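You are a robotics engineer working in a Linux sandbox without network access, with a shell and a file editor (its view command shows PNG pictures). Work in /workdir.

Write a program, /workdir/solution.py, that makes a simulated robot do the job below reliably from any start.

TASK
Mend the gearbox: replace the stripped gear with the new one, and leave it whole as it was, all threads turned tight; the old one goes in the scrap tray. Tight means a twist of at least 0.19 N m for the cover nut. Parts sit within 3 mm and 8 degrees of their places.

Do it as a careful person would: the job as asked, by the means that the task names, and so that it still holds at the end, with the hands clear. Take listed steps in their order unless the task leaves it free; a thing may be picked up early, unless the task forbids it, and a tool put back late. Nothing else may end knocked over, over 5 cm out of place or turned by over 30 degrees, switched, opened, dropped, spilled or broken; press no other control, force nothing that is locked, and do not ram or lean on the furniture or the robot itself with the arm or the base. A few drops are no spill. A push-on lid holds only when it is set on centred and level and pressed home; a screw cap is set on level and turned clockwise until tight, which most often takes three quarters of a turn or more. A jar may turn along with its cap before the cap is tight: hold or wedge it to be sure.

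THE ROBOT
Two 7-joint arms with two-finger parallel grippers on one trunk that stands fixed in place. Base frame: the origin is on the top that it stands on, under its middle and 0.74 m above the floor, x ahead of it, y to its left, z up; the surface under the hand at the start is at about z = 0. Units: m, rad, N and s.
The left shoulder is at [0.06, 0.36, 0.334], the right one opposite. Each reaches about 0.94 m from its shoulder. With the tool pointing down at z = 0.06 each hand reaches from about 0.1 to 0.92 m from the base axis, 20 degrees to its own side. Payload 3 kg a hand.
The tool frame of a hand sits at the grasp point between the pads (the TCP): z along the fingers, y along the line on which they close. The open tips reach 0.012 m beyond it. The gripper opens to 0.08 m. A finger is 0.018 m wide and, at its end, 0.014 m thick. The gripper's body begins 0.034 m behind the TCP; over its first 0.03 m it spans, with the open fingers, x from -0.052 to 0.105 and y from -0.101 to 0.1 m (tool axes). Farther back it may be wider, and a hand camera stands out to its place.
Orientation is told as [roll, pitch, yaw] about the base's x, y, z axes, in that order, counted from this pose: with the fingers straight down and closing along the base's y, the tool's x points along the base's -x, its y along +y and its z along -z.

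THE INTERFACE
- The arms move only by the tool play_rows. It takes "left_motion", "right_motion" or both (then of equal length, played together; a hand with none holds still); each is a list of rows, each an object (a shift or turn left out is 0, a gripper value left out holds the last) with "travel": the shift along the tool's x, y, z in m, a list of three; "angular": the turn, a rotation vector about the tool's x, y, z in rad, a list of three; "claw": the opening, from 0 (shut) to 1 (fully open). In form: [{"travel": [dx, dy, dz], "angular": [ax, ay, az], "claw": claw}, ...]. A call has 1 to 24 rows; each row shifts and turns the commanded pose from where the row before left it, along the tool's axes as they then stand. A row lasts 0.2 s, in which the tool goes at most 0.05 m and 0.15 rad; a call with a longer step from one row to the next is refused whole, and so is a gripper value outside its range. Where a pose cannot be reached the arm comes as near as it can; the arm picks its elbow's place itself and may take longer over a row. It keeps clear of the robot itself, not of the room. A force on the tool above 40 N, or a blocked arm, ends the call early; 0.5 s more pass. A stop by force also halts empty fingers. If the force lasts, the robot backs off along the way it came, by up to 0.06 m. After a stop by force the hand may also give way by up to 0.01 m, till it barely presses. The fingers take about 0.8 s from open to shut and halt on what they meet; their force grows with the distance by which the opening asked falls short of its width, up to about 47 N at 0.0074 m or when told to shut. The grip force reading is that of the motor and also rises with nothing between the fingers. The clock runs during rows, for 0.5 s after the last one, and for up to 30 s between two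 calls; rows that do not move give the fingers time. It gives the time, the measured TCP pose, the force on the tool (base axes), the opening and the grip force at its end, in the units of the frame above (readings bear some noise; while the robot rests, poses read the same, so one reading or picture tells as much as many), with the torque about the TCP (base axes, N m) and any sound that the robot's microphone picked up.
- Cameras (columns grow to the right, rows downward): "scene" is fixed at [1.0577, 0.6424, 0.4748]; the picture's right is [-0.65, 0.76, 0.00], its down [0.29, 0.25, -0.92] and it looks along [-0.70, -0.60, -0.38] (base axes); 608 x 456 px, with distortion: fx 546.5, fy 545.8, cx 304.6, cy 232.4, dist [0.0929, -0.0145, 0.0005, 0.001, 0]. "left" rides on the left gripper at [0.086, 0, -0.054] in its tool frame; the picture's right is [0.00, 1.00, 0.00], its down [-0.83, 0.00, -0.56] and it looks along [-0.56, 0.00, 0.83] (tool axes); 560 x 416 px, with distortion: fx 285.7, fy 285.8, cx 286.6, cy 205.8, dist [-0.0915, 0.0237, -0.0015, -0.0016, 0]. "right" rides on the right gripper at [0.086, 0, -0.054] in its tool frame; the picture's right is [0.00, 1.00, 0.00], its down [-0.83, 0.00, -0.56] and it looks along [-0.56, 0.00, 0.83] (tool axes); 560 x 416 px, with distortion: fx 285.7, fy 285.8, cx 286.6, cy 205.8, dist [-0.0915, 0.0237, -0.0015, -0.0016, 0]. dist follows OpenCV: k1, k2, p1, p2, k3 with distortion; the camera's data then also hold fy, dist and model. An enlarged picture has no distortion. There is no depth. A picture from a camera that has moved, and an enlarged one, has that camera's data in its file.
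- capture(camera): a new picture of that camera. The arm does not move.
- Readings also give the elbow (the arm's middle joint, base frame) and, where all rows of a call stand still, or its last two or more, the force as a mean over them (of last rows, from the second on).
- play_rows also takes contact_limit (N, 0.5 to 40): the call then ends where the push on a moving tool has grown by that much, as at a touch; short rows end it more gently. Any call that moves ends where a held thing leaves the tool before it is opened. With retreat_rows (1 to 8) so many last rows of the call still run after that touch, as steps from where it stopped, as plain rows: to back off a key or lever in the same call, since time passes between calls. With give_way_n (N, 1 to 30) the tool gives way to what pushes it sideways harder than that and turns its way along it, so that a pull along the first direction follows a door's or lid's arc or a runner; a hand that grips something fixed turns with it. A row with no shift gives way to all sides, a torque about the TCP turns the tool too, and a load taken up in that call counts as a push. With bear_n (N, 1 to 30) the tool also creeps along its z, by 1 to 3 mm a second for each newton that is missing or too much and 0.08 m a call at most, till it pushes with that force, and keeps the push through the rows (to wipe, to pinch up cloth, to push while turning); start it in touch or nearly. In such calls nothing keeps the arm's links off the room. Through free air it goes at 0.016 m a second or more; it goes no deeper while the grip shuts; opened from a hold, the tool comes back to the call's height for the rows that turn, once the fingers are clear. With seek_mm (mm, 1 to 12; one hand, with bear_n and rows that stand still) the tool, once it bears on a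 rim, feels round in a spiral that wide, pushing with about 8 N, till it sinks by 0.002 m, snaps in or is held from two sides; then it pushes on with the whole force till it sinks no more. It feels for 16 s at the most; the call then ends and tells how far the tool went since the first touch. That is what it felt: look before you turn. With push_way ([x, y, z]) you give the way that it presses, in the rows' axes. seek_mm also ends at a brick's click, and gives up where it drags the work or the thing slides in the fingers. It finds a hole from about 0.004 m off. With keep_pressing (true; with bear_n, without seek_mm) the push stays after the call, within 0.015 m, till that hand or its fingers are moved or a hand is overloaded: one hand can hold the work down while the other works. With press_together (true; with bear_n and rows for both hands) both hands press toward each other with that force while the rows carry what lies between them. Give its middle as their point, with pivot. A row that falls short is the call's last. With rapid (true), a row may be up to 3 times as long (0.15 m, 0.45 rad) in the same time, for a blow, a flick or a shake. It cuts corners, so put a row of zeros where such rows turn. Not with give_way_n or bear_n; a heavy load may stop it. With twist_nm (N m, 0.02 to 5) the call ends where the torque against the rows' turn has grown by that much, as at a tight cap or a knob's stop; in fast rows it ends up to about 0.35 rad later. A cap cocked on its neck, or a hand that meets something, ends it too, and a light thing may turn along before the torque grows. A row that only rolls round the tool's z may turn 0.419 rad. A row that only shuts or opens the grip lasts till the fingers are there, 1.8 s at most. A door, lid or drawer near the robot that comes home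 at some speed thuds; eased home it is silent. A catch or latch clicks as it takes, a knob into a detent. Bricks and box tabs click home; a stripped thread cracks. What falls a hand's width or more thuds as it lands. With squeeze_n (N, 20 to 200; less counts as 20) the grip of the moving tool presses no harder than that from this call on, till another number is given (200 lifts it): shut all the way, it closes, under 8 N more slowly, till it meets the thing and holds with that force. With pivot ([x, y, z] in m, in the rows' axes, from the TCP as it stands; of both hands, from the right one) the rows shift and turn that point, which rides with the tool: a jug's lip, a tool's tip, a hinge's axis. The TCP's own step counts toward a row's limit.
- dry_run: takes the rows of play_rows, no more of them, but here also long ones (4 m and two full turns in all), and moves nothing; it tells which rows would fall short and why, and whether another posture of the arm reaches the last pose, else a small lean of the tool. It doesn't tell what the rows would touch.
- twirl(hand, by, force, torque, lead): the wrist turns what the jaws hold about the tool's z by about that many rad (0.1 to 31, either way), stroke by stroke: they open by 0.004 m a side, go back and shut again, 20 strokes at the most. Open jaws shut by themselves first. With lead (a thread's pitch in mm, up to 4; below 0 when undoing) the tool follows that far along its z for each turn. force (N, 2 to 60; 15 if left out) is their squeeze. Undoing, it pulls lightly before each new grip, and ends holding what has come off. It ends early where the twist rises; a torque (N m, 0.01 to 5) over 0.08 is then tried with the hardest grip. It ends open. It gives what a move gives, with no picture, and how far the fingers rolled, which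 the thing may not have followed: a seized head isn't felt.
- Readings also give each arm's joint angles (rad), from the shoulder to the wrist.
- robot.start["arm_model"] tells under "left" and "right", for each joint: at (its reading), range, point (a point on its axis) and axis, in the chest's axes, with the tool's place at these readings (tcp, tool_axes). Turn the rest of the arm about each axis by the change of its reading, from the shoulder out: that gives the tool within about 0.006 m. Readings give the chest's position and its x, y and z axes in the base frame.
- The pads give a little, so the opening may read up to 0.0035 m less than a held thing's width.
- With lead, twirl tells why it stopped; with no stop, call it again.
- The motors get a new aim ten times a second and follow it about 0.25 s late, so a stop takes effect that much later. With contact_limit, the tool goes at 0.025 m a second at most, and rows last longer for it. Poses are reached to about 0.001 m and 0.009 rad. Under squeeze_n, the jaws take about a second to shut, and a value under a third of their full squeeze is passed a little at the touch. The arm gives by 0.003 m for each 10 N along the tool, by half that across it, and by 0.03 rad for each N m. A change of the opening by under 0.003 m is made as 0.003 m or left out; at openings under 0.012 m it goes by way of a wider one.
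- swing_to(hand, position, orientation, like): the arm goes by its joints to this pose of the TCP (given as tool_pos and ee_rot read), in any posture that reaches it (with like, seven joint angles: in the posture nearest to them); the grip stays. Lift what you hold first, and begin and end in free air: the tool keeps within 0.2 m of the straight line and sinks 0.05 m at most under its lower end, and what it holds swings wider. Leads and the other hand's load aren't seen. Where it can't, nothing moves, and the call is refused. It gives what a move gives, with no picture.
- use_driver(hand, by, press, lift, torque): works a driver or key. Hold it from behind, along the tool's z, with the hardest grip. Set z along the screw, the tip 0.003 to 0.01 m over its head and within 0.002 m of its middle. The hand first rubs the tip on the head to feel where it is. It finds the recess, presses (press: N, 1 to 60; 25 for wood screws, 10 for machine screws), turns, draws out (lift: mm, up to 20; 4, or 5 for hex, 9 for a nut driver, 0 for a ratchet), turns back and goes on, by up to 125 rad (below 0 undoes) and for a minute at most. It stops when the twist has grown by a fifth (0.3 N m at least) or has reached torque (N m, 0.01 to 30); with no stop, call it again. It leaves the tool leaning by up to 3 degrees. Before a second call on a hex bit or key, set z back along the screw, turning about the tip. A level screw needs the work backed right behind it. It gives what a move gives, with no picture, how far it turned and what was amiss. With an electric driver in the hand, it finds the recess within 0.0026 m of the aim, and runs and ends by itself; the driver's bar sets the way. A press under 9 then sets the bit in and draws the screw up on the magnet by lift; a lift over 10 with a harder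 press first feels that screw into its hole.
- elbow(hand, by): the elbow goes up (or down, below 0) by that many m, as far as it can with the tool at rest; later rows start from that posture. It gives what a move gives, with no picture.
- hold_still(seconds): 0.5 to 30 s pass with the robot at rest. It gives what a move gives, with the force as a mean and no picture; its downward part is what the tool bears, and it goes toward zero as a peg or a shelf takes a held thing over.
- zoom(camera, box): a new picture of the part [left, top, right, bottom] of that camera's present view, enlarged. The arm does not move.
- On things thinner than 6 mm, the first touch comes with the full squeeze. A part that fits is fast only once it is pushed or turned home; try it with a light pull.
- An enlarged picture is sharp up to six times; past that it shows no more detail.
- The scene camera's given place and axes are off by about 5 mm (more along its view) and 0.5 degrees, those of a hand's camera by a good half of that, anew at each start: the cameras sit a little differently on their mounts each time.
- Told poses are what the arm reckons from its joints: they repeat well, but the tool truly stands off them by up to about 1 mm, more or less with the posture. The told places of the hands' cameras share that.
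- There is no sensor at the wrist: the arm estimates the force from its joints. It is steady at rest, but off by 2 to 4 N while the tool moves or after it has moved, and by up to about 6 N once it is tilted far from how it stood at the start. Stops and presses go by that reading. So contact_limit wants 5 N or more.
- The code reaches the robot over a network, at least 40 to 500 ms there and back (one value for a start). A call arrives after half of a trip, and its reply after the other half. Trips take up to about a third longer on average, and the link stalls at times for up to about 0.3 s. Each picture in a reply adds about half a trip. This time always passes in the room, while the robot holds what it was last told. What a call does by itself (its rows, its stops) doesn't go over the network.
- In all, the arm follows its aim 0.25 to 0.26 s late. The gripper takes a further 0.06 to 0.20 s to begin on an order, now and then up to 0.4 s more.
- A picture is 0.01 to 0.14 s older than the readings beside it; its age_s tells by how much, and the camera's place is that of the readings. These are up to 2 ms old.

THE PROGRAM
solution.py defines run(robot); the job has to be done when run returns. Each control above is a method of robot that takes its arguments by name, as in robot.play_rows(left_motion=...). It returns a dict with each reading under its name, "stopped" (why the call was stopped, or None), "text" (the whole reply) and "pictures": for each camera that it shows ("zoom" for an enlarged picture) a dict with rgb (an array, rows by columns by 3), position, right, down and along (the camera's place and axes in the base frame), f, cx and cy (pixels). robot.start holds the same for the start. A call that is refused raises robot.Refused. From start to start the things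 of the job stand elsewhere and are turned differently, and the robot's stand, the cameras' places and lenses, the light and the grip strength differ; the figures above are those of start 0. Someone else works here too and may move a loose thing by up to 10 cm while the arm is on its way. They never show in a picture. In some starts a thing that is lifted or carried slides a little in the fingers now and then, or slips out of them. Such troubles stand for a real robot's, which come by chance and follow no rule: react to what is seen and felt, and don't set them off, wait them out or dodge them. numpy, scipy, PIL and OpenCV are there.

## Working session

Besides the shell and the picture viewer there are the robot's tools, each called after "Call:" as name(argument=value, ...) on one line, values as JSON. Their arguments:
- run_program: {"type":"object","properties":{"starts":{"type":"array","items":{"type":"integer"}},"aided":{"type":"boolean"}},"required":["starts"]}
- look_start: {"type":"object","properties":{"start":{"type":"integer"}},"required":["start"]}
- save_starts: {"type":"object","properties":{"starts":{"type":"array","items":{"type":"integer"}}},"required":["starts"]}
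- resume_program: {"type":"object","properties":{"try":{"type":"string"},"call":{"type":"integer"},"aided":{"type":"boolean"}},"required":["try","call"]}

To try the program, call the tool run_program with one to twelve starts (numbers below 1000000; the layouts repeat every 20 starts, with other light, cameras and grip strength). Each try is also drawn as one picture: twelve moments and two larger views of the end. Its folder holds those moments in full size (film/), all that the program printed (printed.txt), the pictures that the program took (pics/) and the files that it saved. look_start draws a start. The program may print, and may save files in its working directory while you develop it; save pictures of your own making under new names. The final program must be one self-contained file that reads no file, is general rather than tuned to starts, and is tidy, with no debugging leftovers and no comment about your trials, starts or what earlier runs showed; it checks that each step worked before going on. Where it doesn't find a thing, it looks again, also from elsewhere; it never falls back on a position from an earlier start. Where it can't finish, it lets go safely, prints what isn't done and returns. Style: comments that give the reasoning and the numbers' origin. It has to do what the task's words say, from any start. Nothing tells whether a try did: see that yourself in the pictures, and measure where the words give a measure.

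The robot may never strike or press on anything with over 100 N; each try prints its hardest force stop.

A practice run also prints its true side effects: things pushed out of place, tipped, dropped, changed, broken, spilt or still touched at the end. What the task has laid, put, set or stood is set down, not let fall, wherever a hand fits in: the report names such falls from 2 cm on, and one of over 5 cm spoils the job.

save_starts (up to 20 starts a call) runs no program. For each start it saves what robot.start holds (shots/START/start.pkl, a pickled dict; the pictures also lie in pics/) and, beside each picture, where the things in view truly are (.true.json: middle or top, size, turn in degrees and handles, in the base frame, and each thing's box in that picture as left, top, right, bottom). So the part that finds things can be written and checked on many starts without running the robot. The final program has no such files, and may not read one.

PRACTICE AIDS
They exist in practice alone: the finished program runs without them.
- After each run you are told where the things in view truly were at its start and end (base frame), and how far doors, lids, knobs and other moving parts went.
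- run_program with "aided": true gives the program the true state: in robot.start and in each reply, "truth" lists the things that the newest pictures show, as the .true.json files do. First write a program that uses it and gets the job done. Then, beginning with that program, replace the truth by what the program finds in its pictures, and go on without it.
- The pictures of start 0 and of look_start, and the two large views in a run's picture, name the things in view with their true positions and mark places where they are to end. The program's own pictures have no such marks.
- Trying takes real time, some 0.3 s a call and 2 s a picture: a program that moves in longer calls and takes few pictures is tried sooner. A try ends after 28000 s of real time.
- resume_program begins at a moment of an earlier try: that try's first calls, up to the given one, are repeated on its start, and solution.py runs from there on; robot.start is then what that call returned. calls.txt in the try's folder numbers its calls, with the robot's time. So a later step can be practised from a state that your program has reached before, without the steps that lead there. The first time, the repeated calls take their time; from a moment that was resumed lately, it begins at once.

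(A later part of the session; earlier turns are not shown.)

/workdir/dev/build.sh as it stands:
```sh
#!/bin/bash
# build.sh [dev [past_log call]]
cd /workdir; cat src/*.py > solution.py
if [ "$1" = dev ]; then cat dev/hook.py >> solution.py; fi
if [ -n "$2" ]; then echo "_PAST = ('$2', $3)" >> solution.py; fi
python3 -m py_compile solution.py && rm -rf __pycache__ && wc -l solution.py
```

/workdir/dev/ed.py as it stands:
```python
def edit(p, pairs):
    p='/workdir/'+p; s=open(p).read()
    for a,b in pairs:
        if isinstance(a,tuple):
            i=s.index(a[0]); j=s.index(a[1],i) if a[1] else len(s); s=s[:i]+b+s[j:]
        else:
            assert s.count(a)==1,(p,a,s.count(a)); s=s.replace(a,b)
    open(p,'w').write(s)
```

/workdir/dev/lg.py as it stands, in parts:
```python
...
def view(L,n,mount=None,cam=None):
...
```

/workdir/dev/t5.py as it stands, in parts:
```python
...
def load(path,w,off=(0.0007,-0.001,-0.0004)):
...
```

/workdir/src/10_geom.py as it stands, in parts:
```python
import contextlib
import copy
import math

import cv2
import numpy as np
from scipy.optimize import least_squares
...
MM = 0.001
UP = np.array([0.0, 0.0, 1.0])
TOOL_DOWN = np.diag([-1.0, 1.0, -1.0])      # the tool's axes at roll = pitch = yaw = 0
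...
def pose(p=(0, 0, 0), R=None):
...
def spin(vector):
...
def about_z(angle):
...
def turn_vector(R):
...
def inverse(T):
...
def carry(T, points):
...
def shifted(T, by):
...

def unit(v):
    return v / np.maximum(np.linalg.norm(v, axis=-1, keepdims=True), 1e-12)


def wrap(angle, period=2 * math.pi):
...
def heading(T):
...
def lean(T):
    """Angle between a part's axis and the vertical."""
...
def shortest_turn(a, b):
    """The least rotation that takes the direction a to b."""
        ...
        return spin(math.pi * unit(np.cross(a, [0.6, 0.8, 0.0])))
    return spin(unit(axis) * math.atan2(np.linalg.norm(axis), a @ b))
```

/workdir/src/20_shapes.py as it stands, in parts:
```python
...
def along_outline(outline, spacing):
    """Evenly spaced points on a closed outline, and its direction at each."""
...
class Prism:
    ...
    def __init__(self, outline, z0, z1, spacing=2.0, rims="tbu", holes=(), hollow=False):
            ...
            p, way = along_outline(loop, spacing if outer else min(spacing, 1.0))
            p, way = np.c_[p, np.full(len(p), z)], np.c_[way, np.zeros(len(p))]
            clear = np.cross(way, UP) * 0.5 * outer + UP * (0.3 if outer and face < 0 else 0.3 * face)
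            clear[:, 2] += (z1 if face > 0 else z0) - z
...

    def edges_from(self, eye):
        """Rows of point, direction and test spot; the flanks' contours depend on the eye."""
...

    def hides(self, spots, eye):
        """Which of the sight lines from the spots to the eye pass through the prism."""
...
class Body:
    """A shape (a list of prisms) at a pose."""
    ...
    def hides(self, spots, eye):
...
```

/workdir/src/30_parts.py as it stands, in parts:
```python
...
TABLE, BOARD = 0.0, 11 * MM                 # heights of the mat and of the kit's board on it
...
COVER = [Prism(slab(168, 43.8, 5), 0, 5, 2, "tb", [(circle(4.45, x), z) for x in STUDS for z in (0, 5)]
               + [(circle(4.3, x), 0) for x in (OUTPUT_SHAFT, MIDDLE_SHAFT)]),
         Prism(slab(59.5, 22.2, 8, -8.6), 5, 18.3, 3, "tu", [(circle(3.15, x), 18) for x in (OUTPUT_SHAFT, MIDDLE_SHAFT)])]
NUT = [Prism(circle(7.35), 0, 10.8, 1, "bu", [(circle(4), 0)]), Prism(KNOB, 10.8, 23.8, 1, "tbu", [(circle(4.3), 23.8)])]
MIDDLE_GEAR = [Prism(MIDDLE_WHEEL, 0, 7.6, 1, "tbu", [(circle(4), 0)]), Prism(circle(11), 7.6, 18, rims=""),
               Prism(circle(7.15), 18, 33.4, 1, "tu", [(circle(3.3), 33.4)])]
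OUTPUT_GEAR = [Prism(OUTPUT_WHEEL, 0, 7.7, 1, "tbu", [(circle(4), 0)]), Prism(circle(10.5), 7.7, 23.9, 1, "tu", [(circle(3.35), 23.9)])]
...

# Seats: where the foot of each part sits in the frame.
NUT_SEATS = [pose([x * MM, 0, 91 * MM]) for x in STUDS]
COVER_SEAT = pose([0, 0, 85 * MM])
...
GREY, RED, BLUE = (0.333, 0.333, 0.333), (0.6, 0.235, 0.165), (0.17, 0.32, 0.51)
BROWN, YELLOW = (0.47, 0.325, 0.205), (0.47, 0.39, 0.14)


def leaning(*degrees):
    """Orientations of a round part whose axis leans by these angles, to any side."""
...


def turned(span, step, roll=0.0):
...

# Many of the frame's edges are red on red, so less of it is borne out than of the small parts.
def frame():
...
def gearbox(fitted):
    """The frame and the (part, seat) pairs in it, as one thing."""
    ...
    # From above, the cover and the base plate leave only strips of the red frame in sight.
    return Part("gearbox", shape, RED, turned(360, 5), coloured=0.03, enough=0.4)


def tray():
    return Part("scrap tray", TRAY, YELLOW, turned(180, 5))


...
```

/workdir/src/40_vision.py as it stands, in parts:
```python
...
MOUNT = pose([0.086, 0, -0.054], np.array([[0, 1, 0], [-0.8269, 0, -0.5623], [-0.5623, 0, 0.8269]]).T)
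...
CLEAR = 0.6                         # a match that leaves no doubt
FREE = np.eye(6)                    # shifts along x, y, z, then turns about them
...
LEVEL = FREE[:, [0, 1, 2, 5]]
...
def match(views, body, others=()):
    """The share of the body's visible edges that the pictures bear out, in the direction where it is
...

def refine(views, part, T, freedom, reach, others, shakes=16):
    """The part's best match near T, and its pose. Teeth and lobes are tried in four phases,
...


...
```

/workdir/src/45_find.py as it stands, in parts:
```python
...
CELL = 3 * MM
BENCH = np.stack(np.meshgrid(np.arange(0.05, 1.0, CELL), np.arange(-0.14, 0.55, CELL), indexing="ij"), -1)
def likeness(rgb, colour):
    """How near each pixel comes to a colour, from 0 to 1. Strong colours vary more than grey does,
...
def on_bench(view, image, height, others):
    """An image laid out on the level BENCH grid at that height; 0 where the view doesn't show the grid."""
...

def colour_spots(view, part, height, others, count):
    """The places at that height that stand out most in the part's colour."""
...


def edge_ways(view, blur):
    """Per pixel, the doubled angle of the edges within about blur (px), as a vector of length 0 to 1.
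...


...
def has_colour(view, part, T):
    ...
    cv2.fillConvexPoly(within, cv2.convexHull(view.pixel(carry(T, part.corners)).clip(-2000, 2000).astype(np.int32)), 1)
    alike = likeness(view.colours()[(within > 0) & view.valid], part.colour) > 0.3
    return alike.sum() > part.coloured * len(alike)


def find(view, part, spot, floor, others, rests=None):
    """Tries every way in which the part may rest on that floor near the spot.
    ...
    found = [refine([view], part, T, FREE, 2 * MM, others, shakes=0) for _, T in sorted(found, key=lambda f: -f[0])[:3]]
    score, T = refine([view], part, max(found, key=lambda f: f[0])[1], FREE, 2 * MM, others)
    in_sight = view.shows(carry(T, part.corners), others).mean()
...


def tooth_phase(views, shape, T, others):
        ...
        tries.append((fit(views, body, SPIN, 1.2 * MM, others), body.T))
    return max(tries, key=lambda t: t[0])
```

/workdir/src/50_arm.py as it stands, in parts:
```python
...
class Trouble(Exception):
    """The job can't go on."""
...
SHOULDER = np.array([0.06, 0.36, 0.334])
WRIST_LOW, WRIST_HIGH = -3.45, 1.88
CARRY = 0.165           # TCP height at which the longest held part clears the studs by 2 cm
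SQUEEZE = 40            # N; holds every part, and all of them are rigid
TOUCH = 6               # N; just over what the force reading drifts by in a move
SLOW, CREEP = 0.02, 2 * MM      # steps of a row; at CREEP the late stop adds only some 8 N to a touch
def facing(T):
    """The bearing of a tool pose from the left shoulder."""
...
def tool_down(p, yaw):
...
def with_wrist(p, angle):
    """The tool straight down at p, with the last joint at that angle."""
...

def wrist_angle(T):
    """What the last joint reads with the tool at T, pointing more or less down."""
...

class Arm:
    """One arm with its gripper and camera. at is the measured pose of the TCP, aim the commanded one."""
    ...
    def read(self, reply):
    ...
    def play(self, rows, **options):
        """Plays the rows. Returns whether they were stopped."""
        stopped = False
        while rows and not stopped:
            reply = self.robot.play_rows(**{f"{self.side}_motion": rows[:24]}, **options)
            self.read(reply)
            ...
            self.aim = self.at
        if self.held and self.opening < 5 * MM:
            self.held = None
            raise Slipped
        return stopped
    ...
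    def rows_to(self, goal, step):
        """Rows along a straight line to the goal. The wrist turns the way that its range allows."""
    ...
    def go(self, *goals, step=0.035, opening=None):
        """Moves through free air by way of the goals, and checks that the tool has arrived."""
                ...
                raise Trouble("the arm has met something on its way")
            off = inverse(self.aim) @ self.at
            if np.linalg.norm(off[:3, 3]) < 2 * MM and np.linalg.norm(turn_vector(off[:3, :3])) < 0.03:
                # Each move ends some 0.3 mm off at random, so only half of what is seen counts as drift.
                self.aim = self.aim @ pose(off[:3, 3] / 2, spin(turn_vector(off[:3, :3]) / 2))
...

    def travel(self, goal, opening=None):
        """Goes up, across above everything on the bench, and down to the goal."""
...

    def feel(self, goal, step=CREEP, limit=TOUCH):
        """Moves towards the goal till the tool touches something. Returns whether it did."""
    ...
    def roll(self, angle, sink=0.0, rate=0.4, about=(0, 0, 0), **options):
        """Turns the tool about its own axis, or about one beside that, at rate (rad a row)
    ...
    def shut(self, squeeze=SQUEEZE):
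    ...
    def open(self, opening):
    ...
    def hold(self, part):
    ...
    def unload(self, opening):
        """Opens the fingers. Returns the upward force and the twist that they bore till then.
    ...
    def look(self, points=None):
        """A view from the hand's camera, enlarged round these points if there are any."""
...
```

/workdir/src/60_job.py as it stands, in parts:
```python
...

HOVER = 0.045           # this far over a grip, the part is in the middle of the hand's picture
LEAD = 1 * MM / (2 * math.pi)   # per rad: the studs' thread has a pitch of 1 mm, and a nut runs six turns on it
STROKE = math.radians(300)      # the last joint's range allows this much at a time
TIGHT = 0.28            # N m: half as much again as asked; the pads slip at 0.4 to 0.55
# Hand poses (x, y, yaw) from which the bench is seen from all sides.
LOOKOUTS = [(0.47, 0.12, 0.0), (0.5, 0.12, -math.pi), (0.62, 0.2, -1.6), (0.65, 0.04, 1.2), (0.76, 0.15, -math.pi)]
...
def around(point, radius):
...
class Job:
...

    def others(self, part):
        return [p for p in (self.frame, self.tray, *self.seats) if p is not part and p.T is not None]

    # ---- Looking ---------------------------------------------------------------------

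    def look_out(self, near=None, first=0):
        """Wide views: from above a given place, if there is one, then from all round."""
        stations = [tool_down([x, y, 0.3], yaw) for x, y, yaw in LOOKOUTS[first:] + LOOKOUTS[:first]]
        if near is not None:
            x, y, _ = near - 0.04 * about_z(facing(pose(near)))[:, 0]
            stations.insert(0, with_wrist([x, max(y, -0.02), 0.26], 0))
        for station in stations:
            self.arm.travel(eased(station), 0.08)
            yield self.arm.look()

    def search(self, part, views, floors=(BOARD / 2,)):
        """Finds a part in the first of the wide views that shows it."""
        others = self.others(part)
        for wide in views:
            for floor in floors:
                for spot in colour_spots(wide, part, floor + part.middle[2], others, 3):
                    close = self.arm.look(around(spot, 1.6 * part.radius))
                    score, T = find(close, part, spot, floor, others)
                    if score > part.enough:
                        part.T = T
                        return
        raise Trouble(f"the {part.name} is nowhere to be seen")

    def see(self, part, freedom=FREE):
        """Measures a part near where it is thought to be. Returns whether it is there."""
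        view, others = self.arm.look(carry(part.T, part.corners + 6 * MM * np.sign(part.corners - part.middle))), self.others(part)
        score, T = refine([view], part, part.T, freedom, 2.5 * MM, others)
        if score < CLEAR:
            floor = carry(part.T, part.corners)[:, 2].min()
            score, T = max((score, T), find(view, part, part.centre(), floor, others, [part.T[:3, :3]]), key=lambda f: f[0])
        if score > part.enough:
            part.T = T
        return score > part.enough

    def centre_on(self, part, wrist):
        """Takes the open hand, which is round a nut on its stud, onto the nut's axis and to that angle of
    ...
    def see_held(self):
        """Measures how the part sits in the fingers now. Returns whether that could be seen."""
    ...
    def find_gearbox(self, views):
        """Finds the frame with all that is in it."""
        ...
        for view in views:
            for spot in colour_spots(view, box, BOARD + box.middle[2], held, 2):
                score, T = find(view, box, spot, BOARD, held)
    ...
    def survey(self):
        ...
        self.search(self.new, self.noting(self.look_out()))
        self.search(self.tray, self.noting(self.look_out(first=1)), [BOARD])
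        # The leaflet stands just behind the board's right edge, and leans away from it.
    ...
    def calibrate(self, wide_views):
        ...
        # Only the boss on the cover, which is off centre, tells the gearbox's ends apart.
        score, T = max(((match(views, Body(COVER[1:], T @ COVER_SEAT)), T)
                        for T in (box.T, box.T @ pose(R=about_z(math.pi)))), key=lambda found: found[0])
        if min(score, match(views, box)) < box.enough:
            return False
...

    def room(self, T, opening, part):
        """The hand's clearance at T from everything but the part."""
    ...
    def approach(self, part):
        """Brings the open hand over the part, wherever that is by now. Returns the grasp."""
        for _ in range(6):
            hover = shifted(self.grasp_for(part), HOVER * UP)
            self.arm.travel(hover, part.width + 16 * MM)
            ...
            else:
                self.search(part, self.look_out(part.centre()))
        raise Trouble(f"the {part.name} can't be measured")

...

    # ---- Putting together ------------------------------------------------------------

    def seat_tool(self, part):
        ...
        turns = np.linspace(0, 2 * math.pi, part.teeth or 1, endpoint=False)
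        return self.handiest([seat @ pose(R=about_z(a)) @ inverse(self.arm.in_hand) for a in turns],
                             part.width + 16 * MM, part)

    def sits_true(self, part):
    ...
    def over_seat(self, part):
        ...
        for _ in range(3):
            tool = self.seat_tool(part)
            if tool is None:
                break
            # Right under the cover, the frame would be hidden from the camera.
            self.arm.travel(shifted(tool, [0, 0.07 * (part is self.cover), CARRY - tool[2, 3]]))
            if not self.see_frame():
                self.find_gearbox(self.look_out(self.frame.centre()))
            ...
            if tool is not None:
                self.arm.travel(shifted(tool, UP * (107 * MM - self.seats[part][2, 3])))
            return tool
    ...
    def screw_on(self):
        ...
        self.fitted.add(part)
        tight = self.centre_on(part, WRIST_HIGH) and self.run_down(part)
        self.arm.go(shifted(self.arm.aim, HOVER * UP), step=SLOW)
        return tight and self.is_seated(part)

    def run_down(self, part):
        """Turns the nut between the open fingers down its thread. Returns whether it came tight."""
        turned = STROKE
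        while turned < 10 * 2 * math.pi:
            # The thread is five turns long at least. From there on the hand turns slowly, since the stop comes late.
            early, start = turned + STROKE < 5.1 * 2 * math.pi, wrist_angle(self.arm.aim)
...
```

Call:
run_program(starts=[0], aided=true)

```text
start 0: the program ran to its end; ended at 33 s after 129 calls; force stops 0; side effects: none; picture: runs/015_start0/film.png
truly, at the start (base frame, m): new gear middle [0.621, 0.221, 0.017], turned -67.0 degrees; output gear middle [0.563, 0.113, 0.083], turned -180.0 degrees; gearbox cover middle [0.59, 0.113, 0.106], turned -180.0 degrees; cover nut middle [0.664, 0.113, 0.114], turned -180.0 degrees; cover nut middle [0.516, 0.113, 0.114], turned -180.0 degrees; stripped gear middle [0.599, 0.111, 0.078], turned -180.0 degrees; scrap tray top [0.16, 0.125, 0.015], turned -180.0 degrees; gearbox leaflet middle [0.459, -0.274, 0.133], turned 179.0 degrees; gearbox frame middle [0.59, 0.113, 0.062], turned -180.0 degrees; gearbox kit board middle [0.45, 0.03, 0.011], turned -180.0 degrees; duster middle [0.939, 0.107, 0.017], its own corners [[0.971, 0.078, 0.001], [0.849, 0.043, 0.004], [0.849, 0.072, 0.001], [0.983, 0.212, 0.002]], 33% lying open
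truly, at the end (base frame, m): new gear middle [0.621, 0.221, 0.017], turned -67.0 degrees; output gear middle [0.563, 0.113, 0.083], turned -180.0 degrees; gearbox cover middle [0.59, 0.113, 0.106], turned -180.0 degrees; cover nut middle [0.664, 0.113, 0.114], turned -180.0 degrees; cover nut middle [0.516, 0.113, 0.114], turned -180.0 degrees; stripped gear middle [0.599, 0.111, 0.078], turned -180.0 degrees; scrap tray top [0.16, 0.125, 0.015], turned -180.0 degrees; gearbox frame middle [0.59, 0.113, 0.062], turned -180.0 degrees; gearbox kit board middle [0.45, 0.03, 0.011], turned -180.0 degrees; gearbox leaflet middle [0.459, -0.274, 0.133], turned 179.0 degrees; duster middle [0.939, 0.107, 0.017], its own corners [[0.971, 0.078, 0.001], [0.849, 0.043, 0.004], [0.849, 0.072, 0.001], [0.983, 0.212, 0.002]], 33% lying open
{'stopped': None, 'text': 'every row is in reach', 'every row is in reach': '', 'truth': [{'name': 'new gear', 'centre': [0.621, 0.221, 0.017], 'size': [0.051, 0.051, 0.034], 'yaw': -67.0, 'tilt': 0, 'foot_top_z': [0.0, 0.034]}, {'name': 'output gear', 'centre': [0.563, 0.113, 0.083], 'size': [0.055, 0.055, 0.025], 'yaw': -180.0, 'tilt': 0, 'foot_top_z': [0.071, 0.095]}, {'name': 'gearbox cover', 'centre': [0.59, 0.113, 0.106], 'size': [0.168, 0.044, 0.019], 'yaw': -180.0, 'tilt': 0, 'foot_top_z': [0.096, 0.115]}, {'name': 'cover nut', 'centre': [0.664, 0.113, 0.114], 'size': [0.025, 0.025, 0.024], 'yaw': -180.0, 'tilt': 0, 'foot_top_z': [0.102, 0.126]}, {'name': 'cover nut', 'centre': [0.516, 0.113, 0.114], 'size': [0.025, 0.025, 0.024], 'yaw': -180.0, 'tilt': 0, 'foot_top_z': [0.102, 0.126]}, {'name': 'stripped gear', 'centre': [0.599, 0.111, 0.078], 'size': [0.051, 0.047, 0.034], 'yaw': -180.0, 'tilt': 0, 'foot_top_z': [0.061, 0.095]}, {'name':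 'scrap tray', 'top': [0.16, 0.125, 0.015], 'size': [0.108, 0.088], 'yaw': -180.0}, {'name': 'gearbox frame', 'centre': [0.59, 0.113, 0.062], 'size': [0.2, 0.1, 0.101], 'yaw': -180.0, 'tilt': 0, 'foot_top_z': [0.011, 0.112]}, {'name': 'gearbox kit board', 'centre': [0.45, 0.03, 0.011], 'size': [0.72, 0.32, 0.021], 'yaw': -180.0, 'tilt': 0, 'foot_top_z': [0.0, 0.021]}, {'name': 'gearbox leaflet', 'centre': [0.459, -0.274, 0.133], 'size': [0.42, 0.193, 0.265], 'yaw': 179.0, 'tilt': 0, 'foot_top_z': [0.0, 0.265]}, {'name': 'duster', 'centre': [0.939, 0.107, 0.017], 'corners': [[0.855, 0.033, 0.017], [0.982, 0.004, 0.003], [1.026, 0.23, 0.005], [0.846, 0.163, 0.011]], 'top_z': 0.057, 'own_corners': [[0.971, 0.078, 0.001], [0.849, 0.043, 0.004], [0.849, 0.072, 0.001], [0.983, 0.212, 0.002]], 'lies_open': 0.33}]}
calls 129 cpu 1
```

```bash
cd /workdir; python3 - <<'E'
import json,math
D=json.load(open('runs/015_start0/dry.json'))
for p,w,d,t in D:
    if t!='every row is in reach': print(p,round(math.degrees(w)),d,t[:330].replace('\n',' | '))
print(len(D))
E
```

```text
[0.55, -0.03] 0 45 unreach
[0.72, 0.0] -190 -30 unreach
[0.72, 0.0] -160 -30 unreach
[0.72, 0.0] -135 -30 unreach
[0.72, 0.0] -45 30 unreach
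[0.72, 0.0] -45 45 unreach
[0.72, 0.0] 0 30 unreach
[0.72, 0.0] 0 45 unreach
[0.72, 0.0] 45 30 unreach
[0.72, 0.0] 45 45 unreach
[0.72, 0.0] 75 30 unreach
[0.72, 0.0] 75 45 unreach
135
```

```bash
cd /workdir; cp -r src dev/src_v1; python3 - <<'E'
exec(open('dev/ed.py').read())
edit('src/10_geom.py',[
("import copy\nimport math\n","import copy\nimport functools\nimport itertools\nimport math\n"),
("def unit(v):",'''def backed(T, by):
    return T @ pose([0, 0, -by])


def alike(a, b, distance, angle):
    off = inverse(a) @ b
    return np.linalg.norm(off[:3, 3]) < distance and np.linalg.norm(turn_vector(off[:3, :3])) < angle


def at_level(outline, z):
    return np.c_[outline, np.full(len(outline), z)]


def unit(v):'''),
('''    return spin(unit(axis) * math.atan2(np.linalg.norm(axis), a @ b))
''','''    return spin(unit(axis) * math.atan2(np.linalg.norm(axis), a @ b))


def crossing(lines):
    """The point nearest to these lines, each given by two points."""
    across = [np.eye(3) - np.outer(unit(b - a), unit(b - a)) for a, b in lines]
    return np.linalg.lstsq(sum(across), sum(M @ a for M, (a, _) in zip(across, lines)), rcond=None)[0]
'''),
])
edit('src/20_shapes.py',[
("            p, way = np.c_[p, np.full(len(p), z)], np.c_[way, np.zeros(len(p))]\n","            p, way = at_level(p, z), at_level(way, 0)\n"),
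('''    def edges_from(self, eye):''','''    def surface(self):
        """Points all over the prism, too close together for a fingertip to pass between them."""
        ring = along_outline(self.outline, 3 * MM)[0]
        face = np.argwhere(self.filled[::16, ::16])[:, ::-1] * 16 * self.CELL + self.low
        levels = np.linspace(self.z0, self.z1, math.ceil((self.z1 - self.z0) / (4 * MM)) + 1)
        return np.vstack([at_level(ring, z) for z in levels] + [at_level(face, self.z0), at_level(face, self.z1)])

    def edges_from(self, eye):'''),
])
edit('src/30_parts.py',[
("# Seats: where",'''DECK = BOARD + 45 * MM                      # the floor under the gears; there is open space below it
OVER_STUDS = BOARD + 107 * MM               # 9 mm over the studs' tips

# Seats: where'''),
("BROWN, YELLOW = (0.47, 0.325, 0.205), (0.47, 0.39, 0.14)","BROWN, YELLOW, BRASS = (0.47, 0.325, 0.205), (0.47, 0.39, 0.14), (0.47, 0.37, 0.16)"),
(("def leaning(","# Many of the frame"),'''def turned(span, pitch=0, roll=0):
    """Orientations 5 degrees apart about the vertical."""
    return [Rotation.from_euler("xyz", [roll, pitch, a], degrees=True).as_matrix() for a in range(0, span, 5)]


# The orientations of a round part, about 20 degrees apart.
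ANY_WAY = [about_z(side) @ spin([0, tilt, 0]) for tilt in np.radians(range(0, 181, 18))
           for side in np.linspace(0, 2 * math.pi, 1 + round(16 * abs(math.sin(tilt)) ** 0.6), endpoint=False)]


class Part(Body):
    """A thing of the job. rests: the ways in which it may lie; teeth: how often it repeats round its axis;
    holds: (x, z, width) of the places that the pads can take, the usual one first; height: the TCP's at
    the usual one; coloured: the least share of its picture that has its colour; enough: the least match
    that counts as seeing it."""

    def __init__(self, name, shape, colour, rests, teeth=0, holds=((0, 0, 0),), height=0, coloured=0.25, enough=0.5):
        super().__init__(shape, None)
        self.name, self.colour, self.rests, self.teeth = name, np.array(colour), rests, teeth
        self.holds, self.coloured, self.enough = np.array(holds) * MM, coloured, enough
        self.grip, self.width = np.array([self.holds[0, 0], 0, height * MM]), self.holds[0, 2]
        self.corners = np.vstack([at_level(along_outline(p.outline, 4 * MM)[0], z) for p in shape for z in (p.z0, p.z1)])
        self.surface = np.vstack([prism.surface() for prism in shape])
        self.middle = np.array([0, 0, self.corners[:, 2].max() / 2])
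        self.radius = np.linalg.norm(self.corners - self.middle, axis=1).max()

    def centre(self):
        return carry(self.T, self.middle)

    def lowest(self, T=None):
        return carry(self.T if T is None else T, self.corners)[:, 2].min()


# The TCP's height on each part leaves 2 mm or more between the fingertips and what is below them.
def nut(name):
    return Part(name, NUT, GREY, ANY_WAY, 12, [(0, 17, 24.6)], 19)


def middle_gear(name, colour, teeth_left=1.0):
    return Part(name, MIDDLE_GEAR, colour, ANY_WAY, 24, [(0, 29, 14), (0, 3.8, 51)], 32.5, enough=0.5 * teeth_left)


def output_gear():
    return Part("output gear", OUTPUT_GEAR, BLUE, ANY_WAY, 26, [(0, 19, 20.5), (0, 3.8, 55)], 22.5)


def cover():
    # It is held by its boss, over its centre of mass, so that it hangs level.
    askew = [(0, 0), (12, 0), (-12, 0), (30, 0), (-30, 0), (0, 20), (0, -20), (0, 180)]
    rests = [R for pitch, roll in askew for R in turned(360, pitch, roll)]
    return Part("cover", COVER, GREY, rests, 0, [(-4, 14, 21.9), (-4, 2.5, 43.5)], 20, enough=0.45)


'''),
("turned(360, 5), coloured","turned(360), coloured"),
("turned(180, 5))","turned(180))"),
])
edit('src/45_find.py',[
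(("def colour_spots(","def edge_ways("),'''def looks_like(view, part):
    """Per pixel, a sign of the part. A nut has nearly the board's hue, but it is
    0.3 to 0.6 times as light, and shows its brass insert when it lies on something dark."""
    colours = view.colours()
    if part.shape is not NUT:
        return likeness(colours, part.colour)
    light = colours.sum(2) / np.median(colours.sum(2)[view.valid])
    return np.clip((0.75 - light) / 0.35, 0, 1) + 2 * likeness(colours, np.array(BRASS)) ** 2


def likely_spots(view, part, floor, others, count, chance=1.0):
    """The places where the part, lying on that floor, would best explain the picture, as (strength,
    place, floor). chance weighs the places on the BENCH grid."""
    height, size = floor + part.middle[2], min(part.radius, 0.05) / CELL
    signs = on_bench(view, looks_like(view, part), height, others)
    peaks = (cv2.GaussianBlur(signs, (0, 0), 0.5 * size) - cv2.GaussianBlur(signs, (0, 0), 1.5 * size)) * chance
    spots = []
    while len(spots) < count and peaks.max() > 0.01:
        best = BENCH.reshape(-1, 2)[peaks.argmax()]
        spots.append((peaks.max(), np.r_[best, height], floor))
        peaks[np.linalg.norm(BENCH - best, axis=2) < 1.3 * size * CELL] = 0
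    return spots


'''),
("    alike = likeness(view.colours()[(within > 0) & view.valid], part.colour) > 0.3\n    return alike.sum() > part.coloured * len(alike)","    right = likeness(view.colours()[(within > 0) & view.valid], part.colour) > 0.3\n    return right.sum() > part.coloured * len(right)"),
])
edit('src/50_arm.py',[
("SQUEEZE = 40 ","HOVER = 0.045           # this far back from a grip, the part is in the middle of the hand's picture\nPLAY = 16 * MM          # the fingers open by this much more than a part's width\nSQUEEZE = 40 "),
(("def wrist_angle(T):","class Arm:"),'''def plumb(T):
    """The tool pose T, turned to point straight down."""
    return pose(T[:3, 3], shortest_turn(T[:3, 2], -UP) @ T[:3, :3])


def tilt(T):
    return math.pi - lean(T)


def wrist_angle(T):
    """What the last joint reads with the tool at T, pointing more or less down."""
    middle = (WRIST_LOW + WRIST_HIGH) / 2
    return middle + wrap(heading(plumb(T)) + math.pi - facing(T) - middle)


def wrist_point(T):
    """The wrist lies 0.207 m behind the TCP and 0.088 m off the tool's axis, on the shoulder's side."""
    behind = backed(T, 0.207)[:3, 3]
    inward = SHOULDER - behind
    return behind + 0.088 * unit(inward - inward @ T[:3, 2] * T[:3, 2])


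def in_reach(T):
    """The elbow's range lets the wrist be 0.20 to 0.72 m from the shoulder."""
    return 0.22 < np.linalg.norm(wrist_point(T) - SHOULDER) < 0.705


def eased(T):
    """T, leant towards or away from the shoulder by as little as brings it into reach."""
    across = about_z(facing(T))[:, 1]
    leant = (pose(T[:3, 3], spin(across * math.radians(d)) @ T[:3, :3]) for d in sorted(range(-36, 37, 2), key=abs))
    return next(filter(in_reach, leant), T)


def hand_boxes(opening):
    """The low and high corners of boxes round the hand's half with y > 0, measured in the scene camera's
    pictures. All but the finger's two have 4 mm to spare."""
    w = opening / MM / 2
    return MM * np.array([
        [(-9, w, -10), (9, w + 14, 12)],            # fingertip
        [(-11, w + 3, -34), (11, w + 28, -10)],     # knuckle
        [(-25, 0, -55), (25, 105, -30)],            # body
        [(-30, 0, -100), (30, 108, -51)],
        [(-57, 0, -88), (0, 21, -35)],              # box on its back
        [(0, 0, -104), (79, 11, -60)],              # camera's bracket
        [(65, 0, -92), (112, 20, -42)],             # camera
        [(-64, 0, -260), (64, 64, -96)]]).swapaxes(0, 1)


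def clearance(T, opening, points):
    """The least distance, up to 2 cm, from the hand at T to these points."""
    low, high = hand_boxes(opening)
    q = carry(inverse(T), points)
    q[:, 1] = np.abs(q[:, 1])
    q = q[((q > low.min(0) - 0.02) & (q < high.max(0) + 0.02)).all(1)]
    gaps = np.maximum(np.maximum(low[:, None] - q, q - high[:, None]), 0)
    return math.sqrt((gaps ** 2).sum(2).min(initial=0.02 ** 2))


def off_floor(T, opening, floor):
    """Whether the fingers stay 2 mm over that floor, and the rest of the hand and the wrist over the board."""
    low, high = hand_boxes(opening)
    low[:, 1] = -high[:, 1]
    heights = T[2, 3] + np.minimum(low * T[2, :3], high * T[2, :3]).sum(1)
    return heights[:2].min() > floor + 2 * MM and min(*heights[2:], wrist_point(T)[2] - WRIST_RADIUS) > BOARD + MM


def room(T, opening, obstacles, floor):
    """The clearance on the last of the way to the tool pose T; 0 if the hand can't get there."""
    # With the tool leaning, the last joint is off its estimate by up to a third of the lean.
    spare = min(wrist_angle(T) - WRIST_LOW, WRIST_HIGH - wrist_angle(T))
    if spare < tilt(T) / 3 or not (off_floor(T, opening, floor) and in_reach(T) and in_reach(backed(T, HOVER))):
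        return 0.0
    at_wrist = np.linalg.norm(obstacles - wrist_point(T), axis=1).min() - WRIST_RADIUS
    return min(at_wrist, *(clearance(backed(T, by), opening, obstacles) for by in (0, HOVER / 2, HOVER)))


@functools.lru_cache(maxsize=None)
def grips(part):
    """The ways to hold a part, as (cost, tool pose on the part, width). Only the usual one serves for
    fitting it; after any other it has to be put down again. Over the board, the hand can lean by 45 degrees
    with the camera up and by 30 with it down, and what the grip's angle has beyond that remains to be righted."""
    ways = [(0.0, pose(part.grip, TOOL_DOWN), part.width)]
    for (x, z, width), dip, back in itertools.product(part.holds, range(-180, 180, 5), (0, 3, 6, 9)):
        T = backed(pose([x, 0, z], TOOL_DOWN @ spin([0, math.radians(dip), 0])), back * MM)
        if clearance(T, width + 5 * MM, part.surface) > 1.5 * MM:
            ways.append((4 + 0.2 * max(0, dip - 45, -dip - 30) + 0.05 * back, T, width))
    return ways


'''),
("WRIST_LOW, WRIST_HIGH = -3.45, 1.88\n","WRIST_LOW, WRIST_HIGH = -3.45, 1.88\nWRIST_RADIUS = 0.065\nMOST_TILT = math.radians(55)\n"),
('''        stopped = False
        while rows and not stopped:
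''','''        stopped, start = False, self.at
        while rows and not stopped:
'''),
('''        if self.held and self.opening < 5 * MM:
            self.held = None
''','''        if self.held and self.opening < 9 * MM:     # less than any grip, more than a bare shaft
            self.held.T = shifted(self.held.T, (start - self.at)[:3, 3] / 2)    # it fell somewhere on the way
            self.held = None
'''),
('''            off = inverse(self.aim) @ self.at
            if np.linalg.norm(off[:3, 3]) < 2 * MM and np.linalg.norm(turn_vector(off[:3, :3])) < 0.03:
''','''            if alike(self.aim, self.at, 2 * MM, 0.03):
                off = inverse(self.aim) @ self.at
'''),
(("    def travel(","    def feel("),'''    def lifted(self, T):
        """T, raised till the hand and what it holds are above everything on the bench."""
        rise = max(CARRY - T[2, 3], OVER_STUDS + 0.01 - self.held.lowest(T @ self.in_hand) if self.held else 0, 0)
        return eased(shifted(T, rise * UP))

    def travel(self, goal, opening=None):
        """Goes up, across with the tool pointing down, and down to the goal."""
        way = [self.aim]
        if np.linalg.norm((goal - self.aim)[:2, 3]) > 0.015 or abs(wrist_angle(goal) - wrist_angle(self.aim)) > 0.3:
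            for T in map(self.lifted, (self.aim, plumb(self.aim), plumb(goal), goal)):
                if not alike(T, way[-1], 3 * MM, 0.1) and not alike(T, goal, 3 * MM, 0.1):
                    way.append(T)
        self.go(*way[1:], goal, opening=opening)

'''),
])
E
```

```text
(no output)
```

```bash
cd /workdir; python3 - <<'E'
exec(open('dev/ed.py').read())
edit('src/60_job.py',[
("HOVER = 0.045           # this far over a grip, the part is in the middle of the hand's picture\n",""),
("TIGHT = 0.28","THREAD_TOP = BOARD + 97 * MM    # where a nut's foot rests before the thread has caught\nTIGHT = 0.28"),
(("    def others(self, part):","    def centre_on("),'''    def others(self, part):
        return [p for p in (self.frame, self.tray, *self.seats) if p is not part and p.T is not None]

    def obstacles(self, part):
        return np.vstack([self.fence] + [carry(p.T, p.surface) for p in self.others(part)])

    # ---- Looking ---------------------------------------------------------------------

    def stations(self, point):
        """Tool poses from which the camera faces the point from 0.28 m. Those across
        the gearbox come first, since they see into it and, with the flat ones, under it."""
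        obstacles = self.obstacles(None)
        for dip, yaw in [*itertools.product((0, -20), (-90, 90)), *itertools.product((0, -20), (0, 180, -45, 135, 45, -135))]:
            R = about_z(heading(self.frame.T) + math.radians(yaw)) @ TOOL_DOWN @ spin([0, math.radians(dip), 0])
            T = self.arm.lifted(pose(point - R @ (MOUNT[:3, 3] + 0.28 * MOUNT[:3, 2]), R))
            if room(T, 0.08, obstacles, BOARD) > 0.015:
                yield T

    def look_out(self, near=None, first=0):
        """Wide views: from all round a given place, if there is one, then of the whole bench."""
        close = [] if near is None else list(self.stations(np.r_[near[:2], 0.04]))[:7]
        for station in close + [eased(tool_down([x, y, 0.3], yaw)) for x, y, yaw in LOOKOUTS[first:] + LOOKOUTS[:first]]:
            self.arm.travel(station, 0.08)
            yield self.arm.look()

    def spots(self, view, part):
        """The likeliest places of a part in a wide view. One that has gone missing is
        most likely within 10 cm of where it was, and may lie at any level of the gearbox."""
        others = self.others(part)
        if part.T is None or part is self.tray:
            return likely_spots(view, part, BOARD, others, 3)
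        chance = 0.2 + np.exp(-0.5 * (np.linalg.norm(BENCH - part.centre()[:2], axis=2) / 0.1) ** 2)
        on_frame = (np.abs((BENCH - self.frame.T[:2, 3]) @ self.frame.T[:2, :2]) < [0.09, 0.035]).all(2)
        high = [spot for rise in (0.005, 0.027, 0.048) for spot in likely_spots(view, part, DECK + rise, others, 2, chance * on_frame)]
        return sorted(likely_spots(view, part, BOARD, others, 4, chance) + high, key=lambda spot: -spot[0])[:7]

    def search(self, part, views=None):
        """Finds a part in the first of the wide views that shows it, however it lies."""
        others = self.others(part)
        twins = [p.centre() for p in others if p.shape is part.shape]
        for wide in views or self.look_out(part.centre()):
            best = (part.enough, None, None)
            for _, spot, floor in self.spots(wide, part):
                close = self.arm.look(around(spot, 1.6 * part.radius))
                score, T = find(close, part, spot, floor, others)
                if score > best[0] and all(np.linalg.norm(carry(T, part.middle) - twin) > 0.012 for twin in twins):
                    best = score, T, close
                if best[0] > CLEAR:
                    break
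            if best[2] and self.confirm(part, *best[1:]):
                return
        raise Trouble(f"the {part.name} is nowhere to be seen")

    def confirm(self, part, T, first):
        """Looks from another side at what the first view showed at T: a print or a shadow won't
        pass for the part twice, and two views give its depth. Returns whether it is there."""
        if part is self.tray:           # nothing else is like it, and the arm has little room round it
            part.T = T
            return True
        others, centre, corners = self.others(part), carry(T, part.middle), carry(T, part.corners)

        def merit(station):
            eye = (station @ MOUNT)[:3, 3]
            hidden = np.any([other.hides(corners + MM * UP, eye) for other in others], axis=0).mean()
            return min(np.linalg.norm(unit(eye - centre) - unit(first.T[:3, 3] - centre)), 0.6) - hidden

        self.arm.travel(max(self.stations(centre), key=merit, default=self.arm.aim))
        second = self.arm.look(around(centre, part.radius + 12 * MM))
        score, again = find(second, part, centre, part.lowest(T), others)
        if score < 0.9 * part.enough or np.linalg.norm(carry(again, part.middle) - centre) > 0.02:
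            return False
        centre = crossing([(first.T[:3, 3], centre), (second.T[:3, 3], carry(again, part.middle))])
        part.T = best_of(refine([first, second], part, shifted(S, centre - carry(S, part.middle)), FREE, 2 * MM, others, 0)
                         for S in (T, again))[1]
        # It may have fallen back onto its shaft or stud.
        off = inverse(self.frame.T @ self.seats[part]) @ part.T
        self.fitted.discard(part)
        if lean(off) < 0.08 and np.linalg.norm(off[:2, 3]) < 2.5 * MM and abs(off[2, 3]) < 0.02:
            self.fitted.add(part)
        return True

    def see(self, part, freedom=FREE):
        """Measures a part near where it is thought to be. Returns whether it is there."""
        view = self.arm.look(carry(part.T, part.corners + 6 * MM * np.sign(part.corners - part.middle)))
        others = self.others(part)
        score, T = refine([view], part, part.T, freedom, 2.5 * MM, others)
        if score < CLEAR:
            # A round part that lies another way matches in part, so all ways have to compete.
            rests = [part.T[:3, :3]] + (part.rests if part.teeth and part not in self.fitted else [])
            score, T = best_of([(score, T), find(view, part, part.centre(), part.lowest(), others, rests)])
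        if score > part.enough:
            part.T = T
        return score > part.enough

'''),
("            for spot in colour_spots(view, box, BOARD + box.middle[2], held, 2):","            for _, spot, _ in likely_spots(view, box, BOARD, held, 2):"),
("self.noting(self.look_out(first=1)), [BOARD])","self.noting(self.look_out(first=1)))"),
('''        score, T = max(((match(views, Body(COVER[1:], T @ COVER_SEAT)), T)
                        for T in (box.T, box.T @ pose(R=about_z(math.pi)))), key=lambda found: found[0])
''','''        ends = (box.T, box.T @ pose(R=about_z(math.pi)))
        score, T = best_of((match(views, Body(COVER[1:], T @ COVER_SEAT)), T) for T in ends)
'''),
(("    def room(self, T","    # ---- Putting together"),'''    def handiest(self, options, part, floor=BOARD, least=1.5 * MM):
        """Of these (cost, tool pose, width), the pose and width that have room and that
        lean and turn the hand least. Both are None if the hand can get to none."""
        obstacles, aim, best = self.obstacles(part), self.arm.aim, (math.inf, None, None)
        options = [(cost + 3 * tilt(T), T, width) for cost, T, width in options if tilt(T) < MOST_TILT]
        for cost, T, width in sorted(options, key=lambda option: option[0]):
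            if cost >= best[0]:
                break
            cost += 0.1 * abs(wrist_angle(T) - wrist_angle(aim)) + 0.5 * np.linalg.norm(T[:3, 2] - aim[:3, 2])
            gap = room(T, width + PLAY, obstacles, floor)
            cost += 3 * max(0, 1 - gap / 0.015)
            if gap > least and cost < best[0]:
                best = cost, T, width
        return best[1:]

    def grasp_for(self, part, missed):
        """The tool pose at which to take a part, unlike those that have missed, and the width there."""
        if part in self.nuts and part in self.fitted:
            return with_wrist(carry(part.T, part.grip), WRIST_LOW + math.pi), part.width
        # Small measured leans are the measurement's own error.
        T = part.T if lean(part.T) > 0.06 else pose(part.T[:3, 3], about_z(heading(part.T)))
        # A round part can be taken across any diameter, its level one among them.
        yaws = math.atan2(T[2, 1], T[2, 0]) + np.radians(range(0, 360, 15)) if part.teeth else (0, math.pi)
        sides = [T @ pose(R=about_z(yaw) if part.teeth else np.eye(3)) for yaw in yaws]
        options = []
        for (side, yaw), (cost, grip, width) in itertools.product(zip(sides, yaws), grips(part)):
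            options.append((cost, side @ grip, width))
        return self.handiest(options, part, part.lowest())

'''),
])
edit('src/40_vision.py',[
("def refine(views","def best_of(found):\n    \"\"\"Of these (match, pose), the best.\"\"\"\n    return max(found, key=lambda f: f[0])\n\n\ndef refine(views"),
])
edit('src/45_find.py',[
("max(found, key=lambda f: f[0])[1]","best_of(found)[1]"),
("    return max(tries, key=lambda t: t[0])","    return best_of(tries)"),
])
E
```

```text
(no output)
```

```bash
cd /workdir; python3 - <<'E'
exec(open('dev/ed.py').read())
edit('src/60_job.py',[
(("        sides = [T @ pose(R=about_z(yaw) if part.teeth","    # ---- Putting together"),'''        axis = part.grip * [1, 1, 0]
        sides = [T @ pose(axis - about_z(yaw) @ axis, about_z(yaw)) for yaw in yaws]
        options = [(cost + 3 * sum(np.abs(tool - miss).max() < 0.4 for miss in missed), tool, width)
                   for side in sides for cost, grip, width in grips(part) for tool in [side @ grip]]
        return self.handiest(options, part, part.lowest())

    def parking(self):
        """The tool pose that puts the held part on bare board, near the gearbox but out of the way.
        The part comes down as nearly upright as the hand's lean allows, and then tips onto its
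        foot or its side; a nut that lay on its head is upright after two such goes."""
        part, in_hand, width = self.arm.held, self.arm.in_hand, self.arm.opening
        margin = cv2.distanceTransform(self.bare.astype(np.uint8), cv2.DIST_L2, 5) * CELL
        spots = sorted(BENCH[::4, ::4][margin[::4, ::4] > 0.03], key=lambda s: np.linalg.norm(s - self.frame.T[:2, 3]))
        taken = KDTree(np.vstack([carry(p.T, p.corners)[:, :2] for p in self.others(part)]))
        obstacles, down = self.obstacles(part), plumb(self.arm.aim)[:3, :3]
        righting = turn_vector(shortest_turn(down @ in_hand[:3, 2], UP))

        def free(T):
            outline = carry(T @ in_hand, part.corners[::3])[:, :2]
            cells = np.round((outline - BENCH[0, 0]) / CELL).astype(int).clip(0, np.array(margin.shape) - 1)
            # 5 cm between the parts lets the open fingers in at any of them.
            if margin[cells[:, 0], cells[:, 1]].min() < 0.015 or taken.query(outline)[0].min() < 0.05:
                return False
            # A part that stays lying will be taken again from the other side.
            other_side = pose(T[:3, 3], about_z(math.pi) @ T[:3, :3])
            return lean(T @ in_hand) < 0.45 or room(other_side, width + PLAY, obstacles, BOARD) > 5 * MM

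        for angle in np.arange(min(np.linalg.norm(righting), MOST_TILT), -0.05, -0.05):
            R = spin(unit(righting) * angle) @ down
            height = BOARD - part.lowest(pose(R=R) @ in_hand)
            for spot in spots if off_floor(pose([0.6, 0, height], R), width + PLAY, BOARD - 2 * MM, False) else ():
                tools = [pose([*spot, height], about_z(turn) @ R) for turn in np.radians(range(0, 360, 30))]
                tool, _ = self.handiest([(0, T, width) for T in filter(free, tools)], part, BOARD - 2 * MM, 0.012)
                if tool is not None:
                    return tool
        raise Trouble(f"there is no free place for the {part.name}")

    # ---- Taking and putting down -----------------------------------------------------

    def approach(self, part, missed):
        """Brings the open hand before the part, wherever that is by now. Returns the grasp and the width there."""
        sightings, searched = 0, False
        for attempt in range(8):
            grasp, width = self.grasp_for(part, missed)
            if grasp is not None:
                settled = sightings > 1 or sightings and alike(backed(grasp, HOVER), self.arm.aim, 0.01, 0.3)
                self.arm.travel(backed(grasp, HOVER), width + PLAY)
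                if settled:
                    return grasp, width
                # If the part is hidden from here, the search that has just found it will have to do.
                if self.see(part, LEVEL if part in self.fitted else FREE) or searched:
                    sightings += 1
                    continue
            if part in self.fitted and attempt == 0:
                self.find_gearbox(self.look_out(self.frame.centre()))
            else:
                self.search(part)
                sightings, searched = 0, True
        raise Trouble(f"the hand can't get at the {part.name}")

    def take(self, part):
        """Grips the part and lifts it clear."""
        missed = []
        while not self.grip(part, *(found := self.approach(part, missed))):
            missed.append(found[0])
            if len(missed) > 5:
                raise Trouble(f"the {part.name} can't be gripped")
            self.arm.go(backed(self.arm.aim, HOVER), step=SLOW)
        if part in self.nuts and part in self.fitted:
            self.unscrew(part)
        self.fitted.discard(part)
        self.arm.hold(part)
        way = self.way_out(part)
        clear = shifted(self.arm.aim, way)
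        for _ in range(3):
            if not self.arm.feel(clear, 4 * MM, 2 * TOUCH):
                return
            self.arm.feel(shifted(self.arm.aim, -3 * MM * unit(way)))
        raise Trouble(f"the {part.name} is stuck")

    def grip(self, part, grasp, width):
        """Feels in to the grasp and shuts the fingers. Returns whether they have the part."""
        screwed = part in self.nuts and part in self.fitted
        self.arm.feel(grasp, 4 * MM, 2 * TOUCH)
        if not alike(self.arm.at, grasp, 3 * MM, 0.05) or screwed and not self.centre_on(part, WRIST_LOW):
            return False
        self.arm.shut(200 if screwed else SQUEEZE)
        if abs(self.arm.opening - width) > 4 * MM:
            self.arm.open(width + PLAY)
            return False
        return True

    def way_out(self, part):
        """The shift that takes the gripped part clear: back along the hand, till it is over the
        studs' tips if it is in the gearbox, and more flatly if it lies under the deck."""
        back = -self.arm.aim[:3, 2]
        if part.lowest() > DECK - 0.01:
            return back * max(OVER_STUDS - part.lowest(), 0.01) / back[2]
        ways = [unit(back * [1, 1, rise]) for rise in (1, 0.5, 0.2, 0.05)]
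        corners = carry(part.T, part.corners) + 3 * MM * UP
        return 0.03 * min(ways, key=lambda way: self.frame.hides(corners, part.centre() + way).sum())

    def unscrew(self, part):
        """Turns the gripped nut off its stud, and ends holding it."""
        for _ in range(14):
            # The hand rises with the nut as far as the thread goes.
            rising = self.arm.aim[2, 3] - part.grip[2] < THREAD_TOP - LEAD * STROKE / 2
            self.arm.roll(-STROKE, -LEAD * STROKE * rising)
            low = self.arm.aim
            # Drawn up by 2.5 mm, the arm pulls with 8 N on a nut that is still on the thread.
            if not rising:
                self.arm.play(self.arm.rows_to(shifted(low, 2.5 * MM * UP), 1 * MM) + [{}])
            pull = -self.arm.unload(part.width + 9 * MM)[0]
            if not rising:
                self.arm.go(low)
                if pull < 2:
                    self.arm.shut()
                    part.T = self.arm.at @ pose(R=TOOL_DOWN) @ pose(-part.grip)
                    return
            self.arm.roll(STROKE)
            self.arm.shut()
        raise Trouble(f"the {part.name} doesn't come off")

    def set_down(self, tool, floor):
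        """Lowers the held part to that tool pose till it stands on the floor, and lets go.
        Returns False, and still holds the part, if something is in the way."""
        part, above = self.arm.held, self.arm.aim
        doubt = 4 * MM if self.see_held() else 0.025
        tool = shifted(tool, UP * (floor - part.lowest(tool @ self.arm.in_hand)))
        # The mat is 11 mm below the board, should the part have missed that.
        if not self.arm.feel(shifted(tool, (doubt + MM) * UP), 4 * MM) and not self.arm.feel(shifted(tool, -16 * MM * UP)):
            raise Trouble(f"the {part.name} finds nothing to stand on")
        if self.arm.at[2, 3] - tool[2, 3] > doubt:
            self.arm.go(above, step=SLOW)
            return False
        self.let_go()
        if 0.03 < lean(part.T) < 0.45:      # it has dropped back onto its foot
            part.T = pose([*part.T[:2, 3], floor], about_z(heading(part.T)))
        if not self.see(part):
            self.search(part)
        return True

    def let_go(self):
        self.arm.open(self.arm.opening + PLAY)
        self.arm.go(eased(backed(self.arm.aim, HOVER)), step=SLOW)

    def park(self):
        """Puts the held part on the board."""
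        part, tool = self.arm.held, self.parking()
        self.arm.travel(shifted(tool, HOVER * UP))
        if self.set_down(tool, BOARD):
            return True
        self.bare &= np.linalg.norm(BENCH - tool[:2, 3], axis=2) > part.radius
        return False

    def scrap(self):
        """Stands the held part in the tray."""
        part, floor = self.arm.held, BOARD + 4 * MM
        if not self.sits_true(part):
            self.park()
            return False
        for _ in range(4):
            spot = self.tray.T[:3, 3] + 0.01 * about_z(facing(self.tray.T))[:, 0]       # a little easier to reach
            self.arm.travel(eased(with_wrist([*spot[:2], 0.12], 0)))
            was = self.tray.T
            if not self.see(self.tray):
                self.search(self.tray)
            elif np.linalg.norm((self.tray.T - was)[:2, 3]) < 0.005:
                return self.set_down(eased(with_wrist([*spot[:2], floor + part.grip[2]], 0)), floor) and self.in_tray(part)
        raise Trouble("the scrap tray can't be measured")

    def in_tray(self, part):
        """Looks at the tray once more, since it may have been moved while the part came down."""
        self.arm.travel(eased(with_wrist([*self.tray.T[:2, 3], 0.12], 0)))
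        if not self.see(self.tray):
            self.search(self.tray)
        return (np.abs(carry(inverse(self.tray.T), part.centre())) < [0.05, 0.04, 0.025]).all()

'''),
('''        return self.handiest([seat @ pose(R=about_z(a)) @ inverse(self.arm.in_hand) for a in turns],
                             part.width + 16 * MM, part)
''','''        tools = [seat @ pose(R=about_z(turn)) @ inverse(self.arm.in_hand) for turn in turns]
        return self.handiest([(0, tool, part.width) for tool in tools], part)[0]
'''),
('''            tool = self.seat_tool(part)
            if tool is None:
                break
            # Right under the cover, the frame would be hidden from the camera.
            self.arm.travel(shifted(tool, [0, 0.07 * (part is self.cover), CARRY - tool[2, 3]]))
''','''            tool = self.seat_tool(part) if self.sits_true(part) else None
            if tool is None:
                break
            # Right under the cover, the frame would be hidden from the camera.
            across = self.frame.T[:3, 1]
            aside = across * math.copysign(0.08 * (part is self.cover), (self.arm.aim - self.frame.T)[:3, 3] @ across)
            self.arm.travel(shifted(tool, aside + UP * (CARRY - tool[2, 3])))
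'''),
("self.arm.travel(shifted(tool, UP * (107 * MM - self.seats[part][2, 3])))","self.arm.travel(shifted(tool, UP * (OVER_STUDS - BOARD - self.seats[part][2, 3])))"),
('''        tight = self.centre_on(part, WRIST_HIGH) and self.run_down(part)
        self.arm.go(shifted(self.arm.aim, HOVER * UP), step=SLOW)
        return tight and self.is_seated(part)
''','''        tight = self.centre_on(part, WRIST_HIGH) and self.run_down(part)
        # A nut that has jammed on the way is tight too, so its height is checked.
        seat = BOARD + self.seats[part][2, 3]
        if tight:
            part.T = shifted(part.T, UP * (seat - part.T[2, 3]))
            tight = self.centre_on(part, WRIST_LOW) and part.T[2, 3] < seat + 2 * MM
        self.arm.go(backed(self.arm.aim, HOVER), step=SLOW)
        return tight
'''),
("        for _ in range(6):\n            try:","        for _ in range(12):\n            try:"),
('''                self.search(part, self.look_out(part.centre()))
        raise Trouble(f"the {part.name} won't''','''                self.arm.open(part.width + PLAY)
                self.search(part)
        raise Trouble(f"the {part.name} won't'''),
])
edit('src/50_arm.py',[
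('''def off_floor(T, opening, floor):
    """Whether the fingers stay 2 mm over that floor, and the rest of the hand and the wrist over the board."""''','''def off_floor(T, opening, floor):
    """Whether the fingers stay 2 mm over that floor, and the rest of the hand over the board."""'''),
("and min(*heights[2:], wrist_point(T)[2] - WRIST_RADIUS) > BOARD + MM","and heights[2:].min() > BOARD + MM"),
('''    at_wrist = np.linalg.norm(obstacles - wrist_point(T), axis=1).min() - WRIST_RADIUS
''','''    wrist = wrist_point(T)
    at_wrist = min(np.linalg.norm(obstacles - wrist, axis=1).min(), wrist[2]) - WRIST_RADIUS
'''),
])
edit('src/60_job.py',[("off_floor(pose([0.6, 0, height], R), width + PLAY, BOARD - 2 * MM, False)","off_floor(pose(height * UP, R), width + PLAY, BOARD - 2 * MM)")])
E
dev/build.sh; python3 -V
```

```text
1597 solution.py
Python 3.13.15
```

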